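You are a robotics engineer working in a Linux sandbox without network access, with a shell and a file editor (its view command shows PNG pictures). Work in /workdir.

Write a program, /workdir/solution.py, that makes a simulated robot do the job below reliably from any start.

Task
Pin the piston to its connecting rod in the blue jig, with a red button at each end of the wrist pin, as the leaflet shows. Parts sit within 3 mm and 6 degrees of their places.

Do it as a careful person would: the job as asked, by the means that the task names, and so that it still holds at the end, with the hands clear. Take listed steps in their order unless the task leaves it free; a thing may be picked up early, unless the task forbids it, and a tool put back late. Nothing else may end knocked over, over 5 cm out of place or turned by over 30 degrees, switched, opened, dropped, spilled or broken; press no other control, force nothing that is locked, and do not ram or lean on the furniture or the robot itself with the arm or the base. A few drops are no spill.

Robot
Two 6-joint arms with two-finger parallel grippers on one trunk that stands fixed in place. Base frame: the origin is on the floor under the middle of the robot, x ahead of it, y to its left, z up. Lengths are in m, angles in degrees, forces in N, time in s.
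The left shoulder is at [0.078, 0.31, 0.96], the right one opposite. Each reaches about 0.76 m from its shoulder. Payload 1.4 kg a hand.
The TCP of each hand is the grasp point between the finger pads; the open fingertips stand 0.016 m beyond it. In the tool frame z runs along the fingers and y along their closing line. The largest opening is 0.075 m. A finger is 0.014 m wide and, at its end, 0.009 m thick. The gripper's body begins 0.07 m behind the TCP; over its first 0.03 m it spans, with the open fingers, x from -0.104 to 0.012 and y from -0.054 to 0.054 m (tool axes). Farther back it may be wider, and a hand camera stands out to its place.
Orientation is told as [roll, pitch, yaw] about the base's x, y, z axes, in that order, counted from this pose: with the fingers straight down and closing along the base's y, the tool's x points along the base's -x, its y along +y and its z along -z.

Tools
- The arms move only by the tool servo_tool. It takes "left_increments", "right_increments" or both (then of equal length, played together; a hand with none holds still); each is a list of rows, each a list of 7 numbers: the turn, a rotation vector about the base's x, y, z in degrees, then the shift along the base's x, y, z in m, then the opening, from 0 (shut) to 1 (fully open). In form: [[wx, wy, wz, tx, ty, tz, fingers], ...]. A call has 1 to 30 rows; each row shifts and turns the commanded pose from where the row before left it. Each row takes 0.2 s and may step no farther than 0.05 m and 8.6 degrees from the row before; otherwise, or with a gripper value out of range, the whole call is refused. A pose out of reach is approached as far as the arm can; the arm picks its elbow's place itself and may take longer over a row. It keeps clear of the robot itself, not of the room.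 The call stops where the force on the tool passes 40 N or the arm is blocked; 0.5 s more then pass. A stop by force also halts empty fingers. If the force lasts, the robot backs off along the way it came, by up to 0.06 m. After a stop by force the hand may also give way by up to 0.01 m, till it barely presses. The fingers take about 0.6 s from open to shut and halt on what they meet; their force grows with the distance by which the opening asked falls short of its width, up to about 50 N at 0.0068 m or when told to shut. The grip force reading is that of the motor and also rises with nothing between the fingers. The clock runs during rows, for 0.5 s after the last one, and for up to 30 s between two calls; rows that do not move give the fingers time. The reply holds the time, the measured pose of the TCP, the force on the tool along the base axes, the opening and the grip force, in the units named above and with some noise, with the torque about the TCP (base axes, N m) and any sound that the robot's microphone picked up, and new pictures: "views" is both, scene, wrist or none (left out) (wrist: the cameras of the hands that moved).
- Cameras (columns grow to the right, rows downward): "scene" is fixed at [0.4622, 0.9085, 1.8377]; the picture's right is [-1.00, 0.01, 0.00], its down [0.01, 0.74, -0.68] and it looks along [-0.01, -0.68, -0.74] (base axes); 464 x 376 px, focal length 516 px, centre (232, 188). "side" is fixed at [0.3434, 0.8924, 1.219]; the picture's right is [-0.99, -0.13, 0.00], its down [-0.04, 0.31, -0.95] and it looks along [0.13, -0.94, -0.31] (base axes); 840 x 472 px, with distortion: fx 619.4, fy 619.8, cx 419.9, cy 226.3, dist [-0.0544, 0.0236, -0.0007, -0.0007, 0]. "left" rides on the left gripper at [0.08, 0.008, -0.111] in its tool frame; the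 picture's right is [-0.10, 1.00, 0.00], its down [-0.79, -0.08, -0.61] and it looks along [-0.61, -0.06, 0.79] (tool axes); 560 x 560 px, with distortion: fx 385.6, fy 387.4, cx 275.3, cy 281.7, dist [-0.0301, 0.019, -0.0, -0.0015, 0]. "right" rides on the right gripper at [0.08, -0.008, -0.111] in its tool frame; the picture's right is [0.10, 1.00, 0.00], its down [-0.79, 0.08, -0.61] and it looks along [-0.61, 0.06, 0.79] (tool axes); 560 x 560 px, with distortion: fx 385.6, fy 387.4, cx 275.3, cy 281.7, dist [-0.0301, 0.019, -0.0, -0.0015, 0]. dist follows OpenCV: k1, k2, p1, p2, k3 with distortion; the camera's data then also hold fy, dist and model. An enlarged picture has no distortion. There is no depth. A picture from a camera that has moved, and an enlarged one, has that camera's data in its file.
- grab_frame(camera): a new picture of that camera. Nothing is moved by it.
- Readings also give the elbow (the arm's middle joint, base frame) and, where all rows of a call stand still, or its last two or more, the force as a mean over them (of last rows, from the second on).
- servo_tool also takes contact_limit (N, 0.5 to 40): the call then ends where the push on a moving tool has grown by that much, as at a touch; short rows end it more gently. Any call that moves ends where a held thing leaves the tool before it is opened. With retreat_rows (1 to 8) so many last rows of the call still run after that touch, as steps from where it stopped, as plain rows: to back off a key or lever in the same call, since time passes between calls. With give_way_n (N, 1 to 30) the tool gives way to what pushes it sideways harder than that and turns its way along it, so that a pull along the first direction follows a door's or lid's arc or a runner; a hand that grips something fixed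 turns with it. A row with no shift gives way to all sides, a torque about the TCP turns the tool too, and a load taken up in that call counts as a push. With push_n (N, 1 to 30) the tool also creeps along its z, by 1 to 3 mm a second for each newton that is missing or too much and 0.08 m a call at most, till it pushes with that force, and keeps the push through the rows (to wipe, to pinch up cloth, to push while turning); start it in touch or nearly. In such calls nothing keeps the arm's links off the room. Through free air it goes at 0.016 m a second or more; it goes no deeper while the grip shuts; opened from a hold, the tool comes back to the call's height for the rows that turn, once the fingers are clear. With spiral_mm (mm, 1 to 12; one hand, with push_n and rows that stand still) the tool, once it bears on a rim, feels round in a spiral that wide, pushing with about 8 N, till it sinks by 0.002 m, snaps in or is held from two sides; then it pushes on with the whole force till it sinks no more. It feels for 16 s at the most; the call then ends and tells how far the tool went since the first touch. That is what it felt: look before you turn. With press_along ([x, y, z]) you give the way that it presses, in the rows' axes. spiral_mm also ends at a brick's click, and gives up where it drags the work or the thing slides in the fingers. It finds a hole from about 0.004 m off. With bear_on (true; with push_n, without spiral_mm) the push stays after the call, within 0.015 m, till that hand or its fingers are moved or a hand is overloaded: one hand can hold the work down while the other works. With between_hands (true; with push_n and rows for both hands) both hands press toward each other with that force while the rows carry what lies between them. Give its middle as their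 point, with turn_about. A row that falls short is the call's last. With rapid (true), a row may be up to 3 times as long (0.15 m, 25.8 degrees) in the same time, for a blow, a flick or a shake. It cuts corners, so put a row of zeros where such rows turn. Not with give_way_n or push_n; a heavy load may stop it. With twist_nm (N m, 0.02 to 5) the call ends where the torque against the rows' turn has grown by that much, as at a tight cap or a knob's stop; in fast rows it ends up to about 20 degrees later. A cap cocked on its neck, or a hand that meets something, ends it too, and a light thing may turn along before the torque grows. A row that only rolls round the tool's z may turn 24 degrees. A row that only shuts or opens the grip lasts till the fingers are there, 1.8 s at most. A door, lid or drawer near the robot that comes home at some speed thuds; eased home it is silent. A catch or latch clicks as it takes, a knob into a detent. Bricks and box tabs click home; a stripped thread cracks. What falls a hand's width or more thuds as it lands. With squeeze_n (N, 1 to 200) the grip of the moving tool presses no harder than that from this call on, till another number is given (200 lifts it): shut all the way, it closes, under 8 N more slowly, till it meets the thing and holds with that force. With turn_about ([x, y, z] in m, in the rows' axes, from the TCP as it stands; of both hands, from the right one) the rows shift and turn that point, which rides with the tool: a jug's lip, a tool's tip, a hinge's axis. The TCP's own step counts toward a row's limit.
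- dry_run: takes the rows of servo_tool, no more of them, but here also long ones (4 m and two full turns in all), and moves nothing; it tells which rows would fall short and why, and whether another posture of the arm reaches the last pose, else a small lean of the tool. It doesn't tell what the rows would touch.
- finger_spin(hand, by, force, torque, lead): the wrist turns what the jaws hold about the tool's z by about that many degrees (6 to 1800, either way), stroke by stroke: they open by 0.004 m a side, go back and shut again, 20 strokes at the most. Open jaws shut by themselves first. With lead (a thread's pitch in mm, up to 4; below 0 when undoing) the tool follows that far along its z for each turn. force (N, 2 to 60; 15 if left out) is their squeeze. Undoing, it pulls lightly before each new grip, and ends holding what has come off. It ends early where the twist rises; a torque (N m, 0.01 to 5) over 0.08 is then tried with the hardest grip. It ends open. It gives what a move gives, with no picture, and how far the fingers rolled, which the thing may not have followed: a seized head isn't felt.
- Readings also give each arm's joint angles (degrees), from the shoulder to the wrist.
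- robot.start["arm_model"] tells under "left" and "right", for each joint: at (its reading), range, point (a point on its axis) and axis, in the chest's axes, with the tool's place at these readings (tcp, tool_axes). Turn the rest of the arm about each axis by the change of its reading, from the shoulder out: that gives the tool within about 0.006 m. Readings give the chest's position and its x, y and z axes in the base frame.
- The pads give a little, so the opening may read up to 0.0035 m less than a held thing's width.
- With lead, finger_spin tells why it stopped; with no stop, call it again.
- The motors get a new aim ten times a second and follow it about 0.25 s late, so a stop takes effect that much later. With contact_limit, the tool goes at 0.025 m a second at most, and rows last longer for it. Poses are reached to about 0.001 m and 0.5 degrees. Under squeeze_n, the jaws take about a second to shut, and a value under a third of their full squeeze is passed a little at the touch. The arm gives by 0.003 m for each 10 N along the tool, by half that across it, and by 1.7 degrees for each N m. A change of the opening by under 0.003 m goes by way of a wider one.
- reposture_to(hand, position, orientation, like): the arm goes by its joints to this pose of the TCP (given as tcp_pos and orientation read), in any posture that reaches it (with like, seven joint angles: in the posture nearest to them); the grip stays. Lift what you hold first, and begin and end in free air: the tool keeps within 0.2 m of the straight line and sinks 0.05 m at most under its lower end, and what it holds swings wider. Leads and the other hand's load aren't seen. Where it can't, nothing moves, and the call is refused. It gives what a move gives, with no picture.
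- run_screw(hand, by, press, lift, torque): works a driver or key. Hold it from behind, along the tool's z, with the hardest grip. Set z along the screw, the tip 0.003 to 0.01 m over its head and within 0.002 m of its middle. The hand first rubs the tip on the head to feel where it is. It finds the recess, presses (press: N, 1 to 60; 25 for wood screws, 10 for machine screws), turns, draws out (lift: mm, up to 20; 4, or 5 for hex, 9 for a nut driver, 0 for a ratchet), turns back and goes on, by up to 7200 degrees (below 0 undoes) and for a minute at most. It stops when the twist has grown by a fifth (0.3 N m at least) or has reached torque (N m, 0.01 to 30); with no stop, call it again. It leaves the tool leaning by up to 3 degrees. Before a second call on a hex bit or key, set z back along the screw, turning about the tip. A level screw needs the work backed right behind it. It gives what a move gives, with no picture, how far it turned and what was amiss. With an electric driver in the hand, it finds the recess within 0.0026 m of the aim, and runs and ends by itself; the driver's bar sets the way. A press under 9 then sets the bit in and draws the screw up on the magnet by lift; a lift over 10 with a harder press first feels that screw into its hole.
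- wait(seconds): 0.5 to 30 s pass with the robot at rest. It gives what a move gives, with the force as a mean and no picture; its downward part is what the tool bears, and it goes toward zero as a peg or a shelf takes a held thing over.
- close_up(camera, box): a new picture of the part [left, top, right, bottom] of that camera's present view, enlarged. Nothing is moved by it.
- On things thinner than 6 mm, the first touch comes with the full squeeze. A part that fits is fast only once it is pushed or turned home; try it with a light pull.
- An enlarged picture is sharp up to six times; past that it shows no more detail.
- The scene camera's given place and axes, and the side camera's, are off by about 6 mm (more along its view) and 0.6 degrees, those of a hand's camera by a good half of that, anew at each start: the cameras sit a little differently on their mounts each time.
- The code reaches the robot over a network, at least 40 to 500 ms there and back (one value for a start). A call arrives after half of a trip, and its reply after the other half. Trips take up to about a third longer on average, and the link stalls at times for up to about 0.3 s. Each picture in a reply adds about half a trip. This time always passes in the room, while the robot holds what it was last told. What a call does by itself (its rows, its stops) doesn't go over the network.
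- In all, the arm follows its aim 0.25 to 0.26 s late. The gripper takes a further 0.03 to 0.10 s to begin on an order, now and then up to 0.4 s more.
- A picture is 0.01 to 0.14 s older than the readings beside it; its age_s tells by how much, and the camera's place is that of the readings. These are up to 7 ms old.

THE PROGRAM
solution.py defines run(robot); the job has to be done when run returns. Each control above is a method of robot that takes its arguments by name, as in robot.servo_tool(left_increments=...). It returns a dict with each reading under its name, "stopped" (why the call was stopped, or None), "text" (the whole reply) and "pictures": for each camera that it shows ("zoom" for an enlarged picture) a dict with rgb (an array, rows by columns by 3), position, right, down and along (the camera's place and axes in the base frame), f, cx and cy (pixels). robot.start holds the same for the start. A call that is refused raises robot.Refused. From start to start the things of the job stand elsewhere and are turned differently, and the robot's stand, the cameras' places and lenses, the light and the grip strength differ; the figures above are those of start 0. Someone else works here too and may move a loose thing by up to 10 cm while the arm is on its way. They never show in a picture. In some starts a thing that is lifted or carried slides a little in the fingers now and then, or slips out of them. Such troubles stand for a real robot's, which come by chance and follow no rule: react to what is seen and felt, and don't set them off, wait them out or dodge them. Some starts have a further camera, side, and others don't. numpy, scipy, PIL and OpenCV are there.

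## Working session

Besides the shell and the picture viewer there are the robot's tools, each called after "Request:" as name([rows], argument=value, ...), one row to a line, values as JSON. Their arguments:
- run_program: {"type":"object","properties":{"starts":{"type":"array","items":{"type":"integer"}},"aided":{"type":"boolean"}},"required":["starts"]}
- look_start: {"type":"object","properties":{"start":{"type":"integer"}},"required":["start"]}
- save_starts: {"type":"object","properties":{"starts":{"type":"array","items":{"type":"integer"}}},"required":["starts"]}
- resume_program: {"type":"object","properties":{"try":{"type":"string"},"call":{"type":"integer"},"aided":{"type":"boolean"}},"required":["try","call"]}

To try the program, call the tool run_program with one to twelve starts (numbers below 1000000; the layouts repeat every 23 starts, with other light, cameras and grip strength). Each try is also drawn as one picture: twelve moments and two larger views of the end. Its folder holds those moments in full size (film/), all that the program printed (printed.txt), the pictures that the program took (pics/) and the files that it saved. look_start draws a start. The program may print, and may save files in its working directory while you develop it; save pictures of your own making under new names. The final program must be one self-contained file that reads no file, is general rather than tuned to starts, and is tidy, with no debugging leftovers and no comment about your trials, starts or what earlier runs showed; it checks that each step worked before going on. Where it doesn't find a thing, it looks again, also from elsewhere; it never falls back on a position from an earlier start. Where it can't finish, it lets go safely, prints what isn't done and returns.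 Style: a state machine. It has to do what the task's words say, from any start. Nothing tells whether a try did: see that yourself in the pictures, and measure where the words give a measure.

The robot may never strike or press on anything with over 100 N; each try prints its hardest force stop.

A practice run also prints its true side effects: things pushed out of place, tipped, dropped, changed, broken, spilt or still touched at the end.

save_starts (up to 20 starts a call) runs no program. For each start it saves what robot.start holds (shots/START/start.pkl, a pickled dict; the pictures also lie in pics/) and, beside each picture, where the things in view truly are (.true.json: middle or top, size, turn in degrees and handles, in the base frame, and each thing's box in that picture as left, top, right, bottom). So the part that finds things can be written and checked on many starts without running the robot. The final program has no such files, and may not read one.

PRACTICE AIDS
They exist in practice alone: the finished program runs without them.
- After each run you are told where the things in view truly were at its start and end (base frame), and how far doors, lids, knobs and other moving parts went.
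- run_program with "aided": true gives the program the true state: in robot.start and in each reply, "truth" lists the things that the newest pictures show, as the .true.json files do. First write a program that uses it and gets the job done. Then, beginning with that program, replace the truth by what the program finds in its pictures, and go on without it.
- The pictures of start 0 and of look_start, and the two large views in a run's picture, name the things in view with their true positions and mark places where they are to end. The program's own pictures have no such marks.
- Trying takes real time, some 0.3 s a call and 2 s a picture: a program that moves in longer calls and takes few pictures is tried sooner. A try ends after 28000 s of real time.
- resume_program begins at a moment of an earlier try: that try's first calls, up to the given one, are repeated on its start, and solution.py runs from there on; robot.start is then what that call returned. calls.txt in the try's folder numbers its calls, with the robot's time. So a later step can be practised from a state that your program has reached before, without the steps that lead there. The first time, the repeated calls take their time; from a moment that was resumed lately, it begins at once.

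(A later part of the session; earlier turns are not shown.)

View /workdir/pics/a.png

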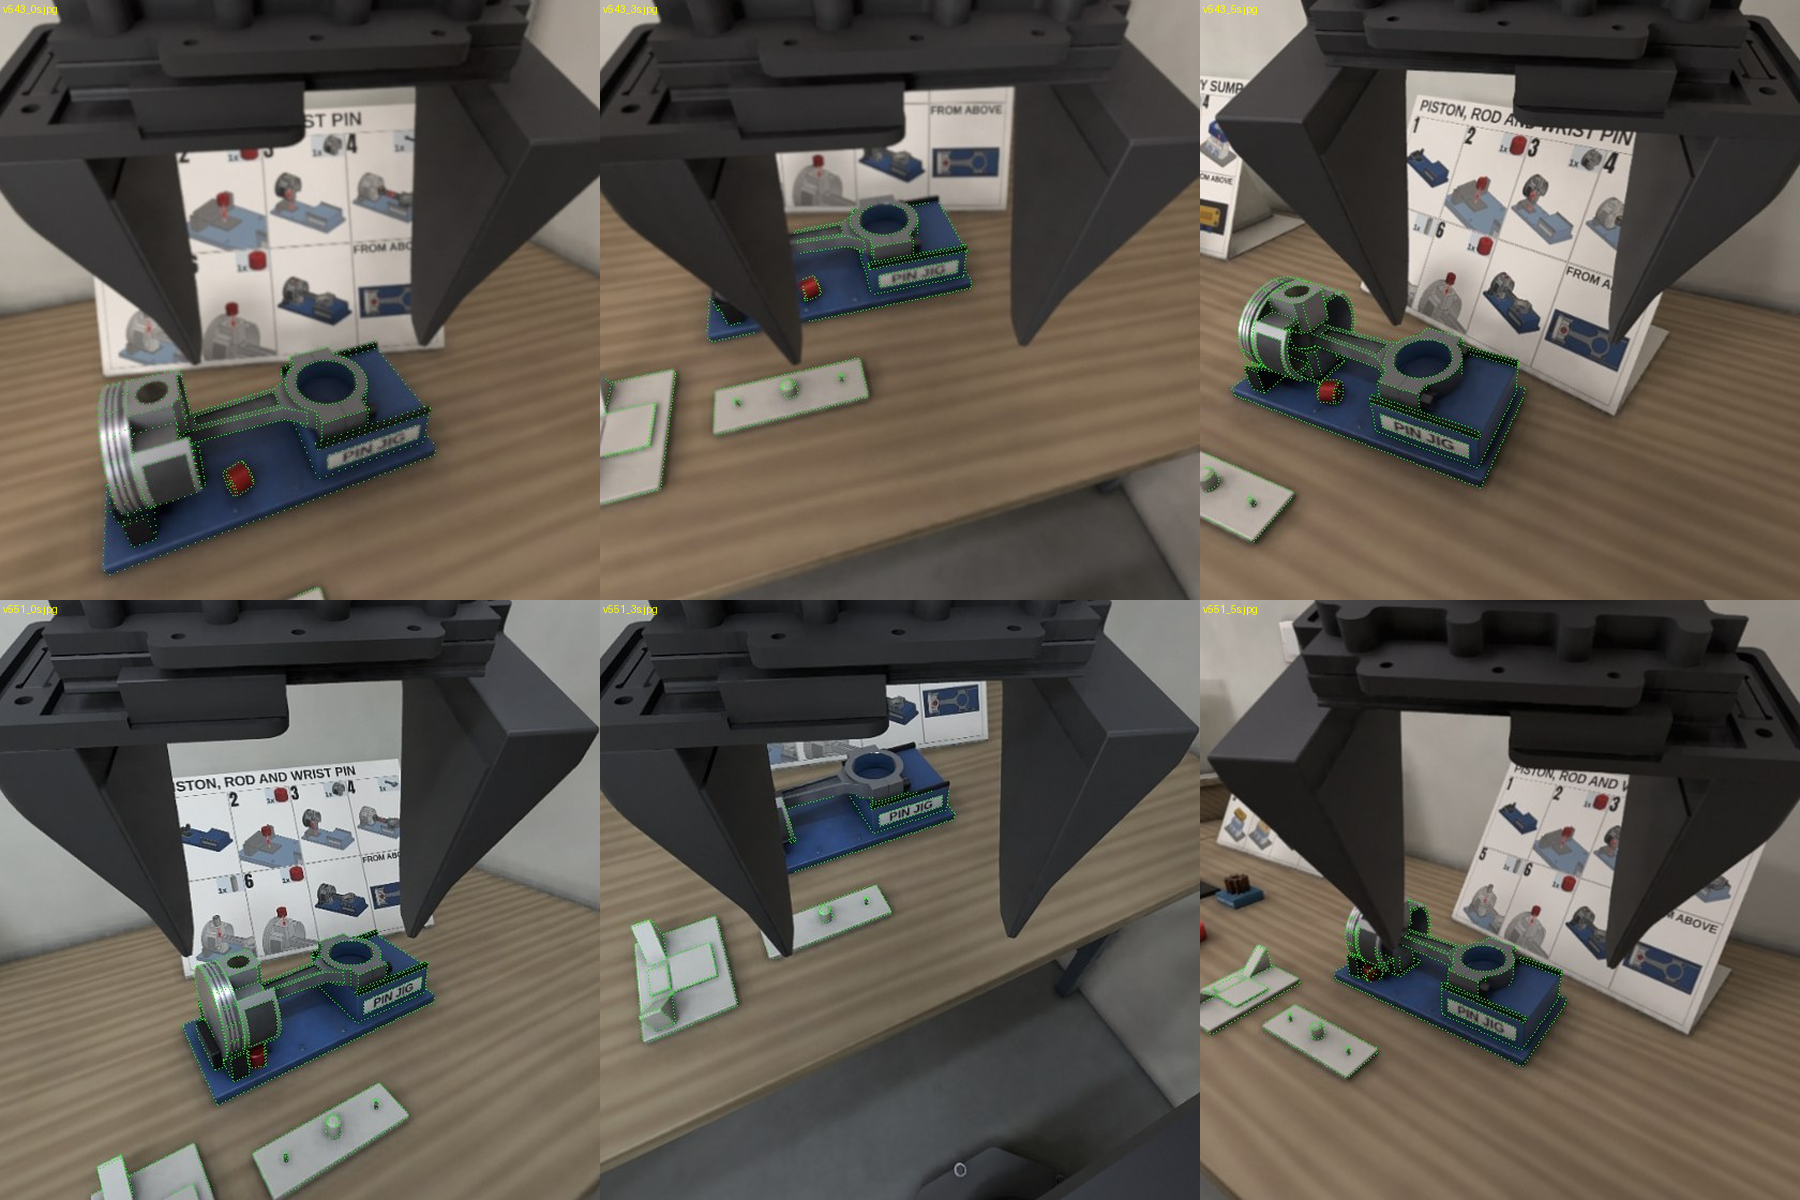

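```bash
cd /workdir; wc -l src/*; cat src/60_plan.py
```

```text
   219 src/10_geom.py
    94 src/20_shapes.py
   364 src/30_fit.py
   182 src/35_find.py
    80 src/40_kin.py
   189 src/45_arm.py
   341 src/50_world.py
   258 src/60_plan.py
   471 src/70_job.py
  2198 total


# ---------------------------------------------------------------- grips and routes

MAKESHIFT = 12  # the cost of a grip that is good only for getting a part out of an awkward place


class Grip:
    """The hand's pose in a thing's frame, and the thing's width between the fingers (mm)."""

    def __init__(self, T, width, cost=0.0):
        self.T, self.width, self.cost = T, width, cost
        self.opening = min(round(width + 16), FULL_OPENING)


def pinch(contact, closing, pointing, depth, width, cost):
    """The grip whose fingertips reach depth beyond a point midway between the pads."""
    return Grip(pose((contact + (depth - 16) * pointing) * MM, np.c_[np.cross(closing, pointing), closing, pointing]), width, cost)


def fan(contact, closing, depth, width, slants, cost=0.0, up=Z):
    """Grips from above, slanted about the closing line, with the hand either way round."""
    return [pinch(np.array(contact), g * closing, turn(closing, a) @ -up, depth, width, cost + (a / 60) ** 2) for a in slants for g in (1, -1)]


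def plug_grips(lowest, length):
    """Grips on a round part that leave it free below the level lowest, and one by its ends for when it lies against something."""
    grips = fan((0, 0, 0), Z, 7, length, [0], MAKESHIFT, X)
    for a in (0, 15, 25, 35, 45, 55, 65, 75, 90):
        s, c = np.sin(np.radians(a)), np.cos(np.radians(a))
        depth = np.clip(7 * c / max(s, 0.1), 6, 12)
        grips += fan((0, 0, lowest + depth * c + 7 * s), Y, depth, 23.3, [a])
    return grips


def slants(most):
    return np.arange(-most, most + 1, 10)


def encloses(kind, grip):
    """Whether the hand fits round the thing."""
    balls = hand_balls(round(grip.width + 5))
    return (kind.shape.distance(apply(grip.T, balls[:, :3])) > balls[:, 3] - 0.5 * MM).all()


GRIPS = {BUTTON: plug_grips(-1.5, 18), PIN: plug_grips(11, 63),
         PISTON: fan((-9.5, 0, 26), X, 12, 57.4, slants(60)) + fan((2, 0, 43), Y, 7, 38.2, range(-40, 71, 10), 4)
         + fan((-8.6, 47, 0), X, 8, 59.1, (-20, 0, 20), MAKESHIFT, Y) + fan((12, 0, 31.5), Z, 7, 36.7, (-20, 0, 20), MAKESHIFT, X),
         ROD: fan((90, 0, 2), Y, 8, 24.7, slants(50)) + fan((70, 0, 2), Y, 8, 23, slants(50), MAKESHIFT)
         + [grip for g in (1, -1) for grip in fan((149.2, -42 * g, 4.5), X, 7, 49.6, g * np.array([0, 10, 20, 30, 35, 40, 50]), 3)]}
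LYING = [(turn(Y, 90), yaws(180, 30), 4)]
PARKING = {BUTTON: [(FLAT, [0], 0), (turn(Y, 15), yaws(360, 45), 2)] + LYING, PIN: [(FLAT, [0], 0)] + LYING,
           PISTON: [(turn(X, roll), yaws(360, 30), roll > 0) for roll in (0, 65, 90, 115)] + [(turn(Y, -90), yaws(180, 30), 1)],
           ROD: [(FLAT, yaws(360, 20), 0)]}
HOVER = 0.05


def nearest(kind, T, goal):
    """The pose that looks the same as goal and is turned least from T."""
    if len(kind.twins) > 2:
        return pose(goal[:3, 3], swing(T[:3, 2], np.sign(T[:3, 2] @ goal[:3, 2]) * goal[:3, 2]) @ T[:3, :3])
    return max(goal @ kind.twins, key=lambda twin: np.trace(twin.T[:3, :3] @ T[:3, :3]))


def backed(T, distance):
    """A hand's pose drawn back and up."""
    return moved(T, distance * unit(Z - T[:3, 2]))


def overlap(balls, others):
    """The least distance between two sets of balls."""
    return (cdist(balls[:, :3], others[:, :3]) - balls[:, 3:] - others[:, 3]).min()


class Planner:
    """Chooses grips, places to change grip, places to look from and ways between them."""

    def __init__(self, world):
        self.world = world

    def clearance(self, balls, skip=()):
        """How far the balls stay from the table and from what stands on it."""
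        points, radii = balls[:, :3], balls[:, 3]
        least = (np.minimum(points[:, 2] - TABLE + 0.002, self.world.ground.distance(points)) - radii).min()
        for thing in self.world.things:
            near = np.linalg.norm(points - apply(thing.T, thing.shape.middle), axis=1) - radii < thing.shape.radius + min(least, 0.04)
            if near.any() and thing not in skip:
                least = min(least, (thing.distance(points[near]) - radii[near]).min())
        return least

    def bulk(self, arm, q):
        """Balls on the arm and on what it holds."""
        if arm.held is None:
            return arm.balls(q)
        corners = arm.held.shape.corners
        corners = apply(arm.pose_at(q) @ arm.held.value, corners[::1 + len(corners) // 70])
        return np.vstack([np.c_[corners, np.zeros(len(corners))], arm.balls(q)])

    # ------------------------------------------------------------ from grip to grip

    def parking(self, thing):
        """Poses on bare table in which the thing could be put down, with their costs."""
        kind, ground = thing.kind, self.world.ground
        free = ground.bare & ground.open & ~ground.footprints([t for t in self.world.things if t is not thing])
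        room = ndimage.distance_transform_edt(np.pad(free, 1))[1:-1, 1:-1] * CELL
        cells, spots = lattice(*REGION, CELL, TABLE), []
        ease = np.minimum(room.ravel() - min(kind.shape.radius, 0.06), 0.06) - 0.1 * abs(cells[:, 0] - 0.42) - 0.03 * abs(cells[:, 1])
        ease[(room.ravel() < min(kind.shape.radius, 0.045) + 0.02) | (cells[:, 0] > 0.66)] = -np.inf
        while len(spots) < 14 and ease.max() > -np.inf:
            spots.append(cells[ease.argmax()])
            ease[np.linalg.norm(cells - spots[-1], axis=1) < 0.07] = -np.inf
        stops, corners = [], kind.shape.corners[::1 + len(kind.shape.corners) // 60]
        for spot, (rest, turns, cost) in itertools.product(spots, PARKING[kind]):
            for yaw in turns:
                R = turn(Z, yaw) @ rest
                T = pose(spot - R @ kind.shape.middle * [1, 1, 0] + kind.height(R) * Z, R)
                margin = ground.read(room, apply(T, corners)).min()
                if margin > 0.018:
                    stops.append((T, cost + 60 * max(0.05 - margin, 0)))
        return stops

    def cramp(self, arm, thing, T, width, shifts):
        """The cost of having the hand at T and at some shifts from it, for want of room."""
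        q, margins = arm.solve(np.array([backed(T, d) for d in (HOVER, 0.02, 0.01)] + [moved(T, shift) for shift in shifts]))
        if margins.min() < 2:
            return np.inf
        least = min(self.clearance(arm.balls(joints, width), [thing]) - spare for joints, spare in zip(q, [0.008, 0.003, 0, 0, 0]))
        return np.inf if least < -0.002 else 6 * ramp(least, 0.008, -0.002) ** 2 + 6 * ramp(margins[3], 14, 2) ** 2

    def route(self, thing, goal, entry, shunned=()):
        """The easiest legs (arm, grip, pose taken at, pose left at) that bring a thing to its goal.

        It comes in from the shift entry. If an arm holds it, the first leg keeps that grip."""
        arms, kind, grips = self.world.arms, thing.kind, [grip for grip in GRIPS[thing.kind] if encloses(thing.kind, grip)]
        holder = next((arm for arm in arms if arm.held is thing), None)
        if holder:
            grips.append(Grip(inv(thing.value), holder.width, thing.grip.cost))
        poses, fees = (np.array(column) for column in zip((thing.T, 0), (goal, 0), *self.parking(thing)))
        hands = kind.twins @ np.array([grip.T for grip in grips])[:, None]
        margins = np.array([[arm.solve(T @ hands)[1] for arm in arms] for T in poses])
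        slope = (poses[:, None, None, 2] * hands[..., 2]).sum(-1)
        prices = np.array([[grip.cost] for grip in grips])
        costs = 4 * ramp(margins, 20, 3) ** 2 + prices + fees[:, None, None, None]
        costs[1] += 20 * (prices >= MAKESHIFT)
        costs[(margins < 3) | (slope[:, None] > -0.3)] = np.inf
        if kind is ROD:  # its eye is hard to watch for a camera that looks along it from behind, or past an arm that reaches across
            across = np.array([(arm.chain.points[0] - goal[:3, 3]) @ goal[:3, 0] < 0 for arm in arms])
            costs[1] += 15 * (hands[..., 0, 2] < -0.57) + 10 * across[:, None, None]
        checked = np.zeros(costs.shape, bool)
        if holder:
            costs[:, :, -1] += np.where(np.array(arms) == holder, 0, np.inf)[:, None]
            costs[0], checked[0] = np.inf, True
            costs[0, arms.index(holder), -1, 0] = 0
        for arm, T in shunned:
            costs[0, arms.index(arm)] += 4 * (np.abs(thing.T @ hands - T).max((2, 3)) < 0.2)
        best = costs.min(3).reshape(len(poses), -1)
        for _ in range(3000):
            legs = self.cheapest(best, bool(holder))
            visits = [(stop, *divmod(hold, len(grips))) for start, end, hold in legs for stop in (start, end)]
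            visits = [(*visit, costs[visit].argmin()) for visit in visits]
            fresh = [visit for visit in visits if not checked[visit]]
            if not fresh:
                return [(arms[a], grips[g], poses[i] @ kind.twins[k], poses[j] @ kind.twins[m])
                        for (i, a, g, k), (j, _, _, m) in zip(visits[::2], visits[1::2])]
            for visit in fresh:
                stop, a, g, k = visit
                width, shifts = (grips[g].width + 10, [entry, 0 * Z]) if stop == 1 else (grips[g].opening, [0 * Z])
                T = poses[stop] @ hands[g, k]
                q = arms[a].solve(T)[0]
                sag = arms[a].sag(q, arms[a].give(q, kind.weight * Z, apply(inv(hands[g, k]), kind.balance)))
                costs[visit] += self.cramp(arms[a], thing, T, width, shifts) + 6 * ramp(sag, 0.048, 0.064) ** 2
                checked[visit], best[stop, a * len(grips) + g] = True, costs[stop, a, g].min()
        raise Setback(f'no way was found to bring the {kind.name} to its place')

    @staticmethod
    def cheapest(costs, held):
        """Legs (from stop, to stop, hold) from stop 0 to stop 1, given the cost of each hold at each stop."""
        reached, history, totals = np.r_[0, np.full(len(costs) - 1, np.inf)], [], []
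        for _ in range(5):
            taking = reached[:, None] + costs
            leaving = taking.min(0) + costs + 6
            history.append((taking, leaving))
            reached = leaving.min(1)
            totals.append(reached[1])
            reached[:2] = np.inf
            if min(totals) < reached.min(initial=np.inf) + 6:
                break
        if min(totals) == np.inf:
            raise Setback('no grip that is within reach leads to the jig')
        legs, end = [], 1
        for taking, leaving in history[np.argmin(totals)::-1]:
            hold = leaving[end].argmin()
            legs.insert(0, (taking[:, hold].argmin(), end, hold))
            end = legs[0][0]
        return legs

    # ------------------------------------------------------------ from place to place

    def way(self, arm, goal):
        """Joint positions that lead to goal, and by how much they fall short of the room wanted."""
        other, ends, options = self.world.other(arm), np.array([arm.q, goal]), [[goal]]
        poses = [arm.pose_at(q) for q in ends]
        tucked = arm.solve(stance(arm, *REST))[0] * [0, 1, 1, 1, 1, 0]
        for rise in (0.03, 0.07, 0.12, 0.18):
            top = max(T[2, 3] for T in poses) + rise - 0.03
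            raised, margins = arm.solve(np.array([moved(T, np.clip(top - T[2, 3], rise / 2, 0.16) * Z) for T in poses]))
            first, last = np.where(margins[:, None] > 2, raised, ends)
            options += [[first, last, goal], [first, *(tucked + q * [1, 0, 0, 0, 0, 0] for q in ends), last, goal]]
        blocker, outcomes = self.bulk(other, other.q), []

        def room(q):
            balls = self.bulk(arm, q)
            balls[-2:, 3] -= 0.02  # next to the shoulder the arm's place is well known
            return min(self.clearance(balls, [arm.held]), overlap(balls, blocker) - 0.035)

        spare = np.array([room(arm.q), max(room(goal), 0)])
        for stations in sorted(options, key=len):
            least = lack = (0.01 if arm.held else 0.005) * (len(stations) > 3)  # the detour is a last resort
            stations = np.array([arm.q, *stations])
            path = np.vstack([np.linspace(a, b, 2 + int(abs(b - a).max() / 0.06))[1:] for a, b in zip(stations, stations[1:])])
            for q in path:
                wanted = min(0.028, *(spare - 0.003 + 0.06 * abs(q - ends).max(1)))
                lack = max(lack, wanted - room(q))
                if lack > min([0.05] + [o[1] for o in outcomes]):
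                    break
            outcomes.append((list(stations[1:]), lack))
            if lack <= max(least, 0.001):
                break
        return min(outcomes, key=lambda outcome: outcome[1])

    def lookout(self, arm, points, busy, shunned, best_dip):
        """Joint positions from which the arm's camera sees the points well, beside the other arm's busy positions."""
        other, focus = self.world.other(arm), points.mean(0)
        blockers = [self.bulk(other, q) for q in busy]
        screens = [Node(pose(), Balls(other.balls(q)[-62:])) for q in busy] + [Node(other.pose_at(q), other.hand.shape) for q in busy]
        screens += [thing for thing in self.world.things if thing is not other.held]
        spots = np.array(list(itertools.product(yaws(360, 15), (22, 32, 44, 58), (0.24, 0.29, 0.36, 0.45, 0.55))))
        sights = np.array([turn(Z, course) @ turn(Y, dip) @ X for course, dip, _ in spots])
        poses = np.array([tool((0, 0, 0), course, dip - 70) for course, dip, _ in spots])
        eyes = focus - sights * spots[:, 2:]
        poses[:, :3, 3] = eyes - poses[:, :3, :3] @ arm.camera.value[:3, 3]
        joints, margins = arm.solve(poses)
        costs = 4 * spots[:, 2] + abs(spots[:, 1] - best_dip) / 80 + ramp(margins, 15, 4) + 0.15 * abs(joints - arm.q).max(1)
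        costs[margins < 4] = np.inf
        for eye in [apply(other.pose_at(busy[-1]), other.camera.value[:3, 3]), *shunned]:
            costs += 2.5 * (sights @ unit(focus - eye)) ** 2
        best, choice = np.inf, None
        for i in np.argsort(costs):
            if costs[i] >= best:
                break
            balls = arm.balls(joints[i], FULL_OPENING)
            if self.clearance(balls) > 0.03 and min(overlap(balls, blocker) for blocker in blockers) > 0.09:
                line = np.linspace(eyes[i], focus, 12)[:-2]
                hidden = np.any([screen.hides(points, eyes[i], 0.0) for screen in screens], 0).mean()
                cost = costs[i] + 3 * hidden + 3 * (self.world.ground.distance(line).min() < 0.005)
                if cost < best:
                    best, choice = cost, joints[i]
        return choice
```

```bash
cd /workdir; cat src/70_job.py | head -420
```

```text
# ---------------------------------------------------------------- the job

class Step:
    """One picture of the leaflet. Lengths are in mm, from the part's final place back along its way in.

    The part's nose meets its hole at the depth mouth, shy of the jig's back stop, and the fingers open at the depth release."""

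    def __init__(self, text, kind, in_piston, height, way, nose, mouth, release, leeway, shy=0.0):
        self.text, self.kind, self.in_piston, self.way = text, kind, in_piston, way
        self.height, self.nose, self.mouth, self.release, self.shy = np.array([height, nose, mouth, release, shy]) * MM
        self.leeway = np.array(leeway) * MM


STEPS = [Step('the first button on the peg', BUTTON, False, 24, Z, 9, 8.9, 0, (5, 5, 2.2)),
         Step('the piston over that button', PISTON, False, 64.8, Z, 49.8, 18, 0, (5, 5, 3), 1.6),
         Step('the rod between the bosses', ROD, True, 0, X, 0, 36.4, 0, (2, 2, 3)),
         Step('the pin through piston and rod', PIN, True, -0.3, Z, 31.5, 81.6, 42, (5, 5, 21)),
         Step('the second button on the pin', BUTTON, True, 40.2, Z, 9, 18.6, 13.5, (5, 5, 2))]
ON_THE_EYE = 0.043  # the depth at which the pin is held up by a rod that is out of line
PATIENCE = 10  # setbacks that are borne in one step


class Job:
    """A state machine: each state is a method that returns the next one."""

    def __init__(self, robot):
        self.world = World(robot)
        self.planner = Planner(self.world)
        self.fitted, self.part, self.stuck_pin, self.arm = [], None, None, self.world.arms[0]
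        self.leg = self.taken_at = self.left_at = None
        self.shunned, self.lookouts, self.reviewed, self.lost_over_bore = [], [], False, False
        self.surveys = self.searches = self.pushes = self.parkings = self.fumbles = 0
        self.setbacks = [0] * (len(STEPS) + 1)

    def run(self, state):
        while state:
            state = self.attempt(state)

    def attempt(self, state):
        try:
            return state()
        except (Setback, self.world.robot.Refused, np.linalg.LinAlgError) as trouble:
            print(f'Setback: {trouble}.')
            self.setbacks[len(self.fitted)] += 1
            if state == self.finish or max(self.setbacks) > PATIENCE + 2:
                return self.report
            return self.give_up if max(self.setbacks) >= PATIENCE else self.recover

    @property
    def step(self):
        return STEPS[len(self.fitted)]

    def place(self, step, depth=0.0):
        """Where the step's part belongs, drawn back by depth."""
        T = jig = self.world.jig.T
        if step.in_piston:
            T = nearest(PISTON, jig, self.fitted[1].T)
        return pose(apply(T, step.height * Z), (jig if step.kind is ROD else T)[:3, :3]) @ pose(depth * step.way)

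    def offset(self, step, part):
        """How far the part still has to go, how far its nose is off its way, and its tilt."""
        goal = self.place(step)
        T = inv(goal) @ nearest(step.kind, goal, part.T)
        nose = apply(T, -step.nose * step.way) + step.nose * step.way
        depth = nose @ step.way
        return depth, nose - depth * step.way, np.degrees(np.linalg.norm(rotvec(T[:3, :3])))

    def inserted(self, short=0.003):
        depth, aside, _ = self.offset(self.step, self.part)
        return depth < self.step.mouth + short and np.linalg.norm(aside) < (0.04 if self.part.kind is ROD else 0.01)

    def gauge(self, step, part, views):
        """How far a part that was let go in the bore still has to sink."""
        part.value = self.place(step)
        self.world.correct(views)
        self.world.likeliest(part, [self.place(step, depth) for depth in np.arange(0, step.mouth, 0.0015)], views)
        return self.offset(step, part)[0]

    def capped(self, view, depth):
        """Whether a button fills the top of the bore, and does not stand out of it if it is thought to be flush."""
        top = self.place(STEPS[-1], STEPS[-1].nose)[:3, 3]
        away = heading(top - view.camera.p)
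        face, beyond = top + ring(circle(0.007, 8), 0), top + ring(circle(0.014, 5, span=(away - 25, away + 25)), 0.003)
        fills, stands_out = (view.sample(view.colour('red'), view.project(points)) for points in (face, beyond))
        return fills.mean() > 0.6 and (depth > 0.003 or (view.sees(beyond) & (stands_out < 0.5)).sum() > 3)

    def accept(self):
        self.part.fitted = True
        self.fitted.append(self.part)
        self.parkings, self.pushes, self.shunned, self.lookouts = 0, 0, [], []

    def route(self, part):
        step = self.step
        entry = self.place(step, step.mouth + 0.012)[:3, 3] - self.place(step, step.release)[:3, 3]
        return self.planner.route(part, self.place(step, step.release), entry, self.shunned)

    # ------------------------------------------------------------ moves and looks

    def take_stance(self, arm, spot):
        q = arm.solve(stance(arm, *spot))[0]
        if abs(arm.q - q).max() > 0.05:
            arm.follow(self.planner.way(arm, q)[0] if self.world.ground else [q], opening=FULL_OPENING)

    def go(self, arm, q, opening=None):
        """Take the arm to a joint position through free air, with the other arm out of the way."""
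        other = self.world.other(arm)
        stations, lack = self.planner.way(arm, q)
        if other.held is None and (lack > 0.004 or overlap(self.planner.bulk(arm, q), other.balls(other.q)) < 0.08):
            self.take_stance(other, REST)
            stations, lack = self.planner.way(arm, q)
        if lack > 0.025:
            raise Setback(f'the {arm.side} arm has no free way')
        arm.follow(stations, 30 if arm.held is None else 22, opening)

    def go_to(self, arm, T, opening=None):
        q, margin = arm.solve(T)
        if margin < 0:
            raise Setback(f'the {arm.side} arm cannot reach its aim')
        self.go(arm, q, opening)

    def approach(self, T):
        """Bring the open fingers to T, and shun that grip if something is in their way."""
        arm = self.arm
        self.shunned.append((arm, T))
        arm.nudge(T)
        if arm.touching and arm.hand.p[2] > T[2, 3] + 0.007:
            raise Setback(f'the {arm.side} fingers have landed on something')
        self.shunned.pop()

    def see(self, *views):
        part, before = self.part, self.part.value
        self.world.doubt(part)
        if part in self.world.look(*views):
            raise Setback(f'the {part.kind.name} is not where it was expected')
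        if part.parent and np.linalg.norm(gap(before, nearest(part.kind, before, part.value))[3:]) > np.radians(18):
            raise Setback(f'the {part.kind.name} has turned in the fingers')

    def post(self, arm, busy):
        """Aim a free hand's camera at the place where the part goes in, each time from a new side."""
        step = self.step
        depth, dip = (0.024, 58) if step.kind is ROD else (step.mouth - step.nose, 22)
        points = apply(self.place(step, depth), np.vstack([ring(circle(0.014, 6), z) for z in (0.002, 0.012)]))
        lookout = self.planner.lookout(arm, points, busy, self.lookouts[-2:], dip)
        if lookout is not None:
            self.go(arm, lookout, FULL_OPENING)
            self.lookouts.append(arm.camera.p)

    def post_lookout(self, busy):
        """Have the other hand watch while the working arm goes through its busy positions."""
        self.post(self.world.other(self.arm), busy)
        self.see(*map(self.world.picture, self.world.arms))

    def close_ups(self):
        """Both hands' pictures of the place where the part goes in."""
        step = self.step
        focus, radius = (0.07, 0.13) if step.kind is ROD else (step.mouth - step.nose, 0.085)
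        return [self.world.picture(arm, self.place(step, focus)[:3, 3], radius) for arm in self.world.arms]

    def watch(self):
        self.see(*self.close_ups())
        return self.offset(self.step, self.part)

    def aim(self, depth, shy=0.0):
        """The hand's pose that has the part on its way at this depth."""
        return nearest(self.part.kind, self.part.T, self.place(self.step, depth) @ pose(shy * X)) @ inv(self.part.value)

    def advance(self, depth, force=0.0, shy=0.0):
        """Bring the part to a depth, and press it on with a force if it is held up there."""
        step, part = self.step, self.part
        way = self.place(step)[:3, :3] @ step.way
        self.arm.nudge(self.aim(depth, shy), -force * way, apply(inv(self.arm.hand.T), part.p - step.nose * way))
        return self.watch()

    def line_up(self, depth, tolerance):
        """Hold the part freely on its way at a depth."""
        step = self.step
        for _ in range(5):
            self.arm.nudge(self.aim(depth, step.shy))
            reached, aside, tilt = self.watch()
            if np.linalg.norm(aside - step.shy * X + (reached - depth) * (step.way == X)) < tolerance and tilt < 1.5:
                break

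    def back_off(self, arm, distance=HOVER):
        joints, margins = arm.solve(np.array([backed(arm.hand.T, d * distance) for d in (0.4, 1)]))
        arm.follow(joints[margins > 0] if (margins > 0).any() else [arm.q], 12)

    def rest_part(self):
        """Leave the part's weight to what lies under it."""
        self.arm.bearing = False
        self.arm.set_fingers(0)

    def let_go(self):
        arm, part = self.arm, self.part
        self.rest_part()
        T, self.left_at, self.reviewed = part.T, arm.hand.T, False
        arm.set_fingers(min(round(arm.width) + 12, FULL_OPENING))
        arm.held = None
        self.world.set_down(part, T, spread(2, 3))
        self.back_off(arm)

    # ------------------------------------------------------------ states

    def survey(self):
        """Look over the table with both hands' cameras."""
        world, views = self.world, []
        for arm in sorted(world.arms, key=lambda arm: arm is not self.arm):
            self.take_stance(arm, REST)
        for arm in world.arms:
            for spot in SURVEYS[self.surveys % len(SURVEYS)]:
                self.take_stance(arm, spot)
                views.append(world.snapshot(arm))
            self.take_stance(arm, REST)
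        self.surveys += 1
        world.take_stock(views)
        complete = sum(thing.kind.weight > 0 for thing in world.things) == len(STEPS)
        return self.choose if complete or self.surveys > 1 else self.survey

    def choose(self):
        if len(self.fitted) == len(STEPS):
            return self.finish
        parts = [part for part in self.world.all(self.step.kind) if not part.fitted]
        self.part = max(parts, key=lambda part: abs(part.T[2, 2]), default=None)
        self.searches += 1
        if self.part is None:
            raise Setback(f'no {self.step.kind.name} was found')
        return self.fetch

    def presume(self):
        """Take a pin that was lost over the bore to lie in it. No camera sees that deep, but the last button only stays up on a pin."""
        print('The pin was lost over the bore and lies nowhere else: it is taken to have fallen in.')
        self.part, self.lost_over_bore = self.world.add(PIN, self.place(self.step)), False
        return self.review

    def fetch(self):
        world, part = self.world, self.part
        world.doubt(part)
        part.missing = True  # a part that no route leads from is searched for anew
        arm, grip, planned, _ = self.route(part)[0]
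        self.arm, self.searches, part.missing = arm, 0, False
        self.go_to(arm, backed(planned @ grip.T, HOVER), grip.opening)
        for distance in (0.018, 0, 0, 0, 0):
            self.see(world.picture(arm))
            seen = nearest(part.kind, planned, part.T)
            change, miss = gap(planned, seen), gap(arm.hand.T, seen @ grip.T)
            if np.linalg.norm(change[:3]) > 0.02 or np.linalg.norm(change[3:]) > 0.25:
                raise Setback(f'the {part.kind.name} has moved')
            if (abs(miss[:3] @ arm.hand.T[:3, :3]) < np.array([1.5, 2.5, 1.5]) * MM).all():
                break
            self.approach(backed(seen @ grip.T, distance))
        arm.set_fingers(0)
        if abs(arm.width + 1.5 - grip.width) > 5:
            self.shunned.append((arm, planned @ grip.T))
            arm.set_fingers(grip.opening)
            raise Setback(f'the fingers missed the {part.kind.name}')
        self.taken_at, self.fumbles, self.pushes, self.lost_over_bore = arm.hand.T, 0, 0, False
        world.take(arm, part, seen, grip)
        if part.kind is ROD and self.inserted():
            self.post_lookout([arm.q])
            return self.coax if self.stuck_pin else self.centre
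        arm.follow([arm.solve(moved(arm.hand.T, d * Z))[0] for d in (0.02, HOVER)], 10)
        return self.carry

    def carry(self):
        self.see(self.world.picture(self.arm))
        legs = self.route(self.part)
        self.leg = legs[0]
        return self.park if len(legs) > 1 else self.present

    def park(self):
        """Put the part down on the table so as to take it anew."""
        arm, part, T = self.arm, self.part, self.leg[3]
        self.go_to(arm, moved(T, HOVER * Z) @ inv(part.value))
        for height in (0.015, 0.002):
            self.see(self.world.picture(arm))
            arm.nudge(moved(nearest(part.kind, part.T, T), height * Z) @ inv(part.value))
        arm.bearing = False
        arm.press(-2 * Z)
        self.let_go()
        self.parkings += 1
        if self.parkings > 4:
            raise Setback(f'the {part.kind.name} has to be put down again and again')
        self.see(self.world.picture(arm))
        return self.fetch

    def present(self):
        """Bring the part before its place, under the eye of the other arm."""
        arm, part, step = self.arm, self.part, self.step
        twin = inv(self.place(step, step.release)) @ self.leg[3]
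        hands = [self.place(step, depth) @ twin @ inv(part.value) for depth in (step.mouth + 0.016, step.release)]
        hands.insert(0, moved(hands[0], 0.025 * Z))
        busy = list(arm.solve(np.array(hands))[0])
        self.go(arm, busy[0])
        self.post_lookout(busy)
        self.watch()
        self.line_up(step.mouth + 0.012, 3 * MM)
        return self.slide if step.kind is ROD else self.enter

    def enter(self):
        """Set the part's nose into its hole."""
        step = self.step
        for force in (1.5, 2, 3, 5):
            self.line_up(step.mouth + 0.005, 1.1 * MM)
            for shy in (step.shy, 0):
                depth, aside, _ = self.advance(step.mouth - 0.001, force, shy)
                sunk, off = step.mouth - depth, np.linalg.norm(aside)
                if sunk > 2.8 * MM and off < 0.8 * MM + sunk / 2 or force > 1.5 and sunk > 1.5 * MM and off < 1.2 * MM:
                    return self.lower
        raise Setback(f'the {step.kind.name} did not find its way in')

    def lower(self):
        step, force = self.step, 0.0
        depth = self.offset(step, self.part)[0]
        while depth > step.release + (0.003 if step.release else 0.0015):
            last, aim = depth, max(depth - 0.016, step.release)
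            depth = self.advance(aim, force + (aim == step.release))[0]
            force += 2 * (last - depth < 0.003)
            if force > 8:
                if step.release and depth < step.mouth - (step.mouth - step.release) / 3:
                    break
                raise Setback(f'the {step.kind.name} is stuck')
        self.let_go()
        return self.check

    def slide(self):
        """Bring the rod's eye between the bosses."""
        self.line_up(self.step.mouth + 0.005, 1.1 * MM)
        for depth in (0.026, 0.012):
            self.line_up(depth, 3 * MM)
        return self.centre

    def centre(self):
        """Lay the rod down with its eye in line with the piston's bore."""
        for _ in range(4):
            self.arm.bearing = True
            self.line_up(0, 1.1 * MM)
            self.rest_part()
            depth, aside, _ = self.watch()
            if np.hypot(depth, aside[1]) < 1.2 * MM:
                break
        self.let_go()
        return self.check

    def coax(self):
        """Move the rod about under the pin that stands on it, till the pin drops through its eye."""
        for shift in np.vstack([(0, 0), circle(1.8, 6), circle(3.4, 9)]) * MM:
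            self.arm.nudge(moved(self.aim(0), [*shift, 0]), 0 * Z)
            if self.gauge(STEPS[3], self.stuck_pin, self.close_ups()) < ON_THE_EYE - 0.008:
                break
        self.let_go()
        self.accept()
        self.part, self.stuck_pin = self.stuck_pin, None
        return self.check

    def check(self):
        step, part, views = self.step, self.part, self.close_ups()
        if step.release:
            self.gauge(step, part, views)
        self.world.doubt(part)
        lost = part in self.world.look(*views) and not step.release
        depth, aside, tilt = self.offset(step, part)
        leeway = step.leeway * (1 + 0.25 * self.setbacks[len(self.fitted)] * (step.kind is ROD))
        absent = step is STEPS[-1] and not any(self.capped(view, depth) for view in views)
        sits = not (lost or absent) and (abs(aside + depth * step.way) < leeway).all() and tilt < 5
        if not (sits or self.reviewed) and (self.pushes or absent or not step.release):
            return self.review
        if part.kind is PIN and self.pushes > 1 and abs(depth - ON_THE_EYE) < 0.007:
            self.stuck_pin, part.fitted = part, True
            self.fitted.pop().fitted = False
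            raise Setback('the pin stands on the rod')
        if absent:
            self.world.forget(part)
            raise Setback('no button sits in the top of the bore')
        if step.release and self.pushes < (3 if not sits else step is STEPS[-1]):
            return self.push
        if sits:
            self.accept()
            return self.choose
        if step is STEPS[-1] and depth < 0.011:  # too little of it is left to take hold of
            return self.finish
        self.shunned.append((self.arm, self.left_at))
        raise Setback(f'the {part.kind.name} does not sit right')

    def review(self):
        """Look at a part that seems amiss from another side before doing anything about it."""
        self.reviewed = True
        self.post(self.arm, [self.world.other(self.arm).q])
        self.world.correct([self.world.picture(self.arm)])
        return self.check

    def push(self):
        """Press the part home with the shut fingertips."""
        arm, step, R = self.arm, self.step, self.left_at[:3, :3]
        tip = min(np.array([(6.5, 0, 16), (-9, 0, 16)]) * MM, key=lambda corner: R[2] @ corner)

        def above(height):
            top = self.offset(step, self.part)[0] + step.nose
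            return pose(self.place(step, top + height)[:3, 3] - R @ tip, R)

        if self.reviewed:
            self.go_to(arm, above(HOVER))
        self.pushes, self.reviewed = self.pushes + 1, False
        arm.set_fingers(0)
        for height in (0.015, 0.004):
            arm.nudge(above(height))
            self.world.correct(self.close_ups())
        arm.nudge(above(0), -3 * Z, tip)
        arm.press(-(3 + 3 * self.pushes) * Z, tip)
        arm.press((0, 0, 0))
        self.back_off(arm)
        arm.set_fingers(FULL_OPENING / 2)
        return self.check

    def recover(self):
        """Get the hand into free air and see where the work can go on."""
        arm, part = self.arm, self.part
        if arm.held:
            arm.set_fingers(0)
            if self.stuck_pin or arm.width < 4 and self.inserted(0.06 if self.step is STEPS[-1] else 0.003):
```

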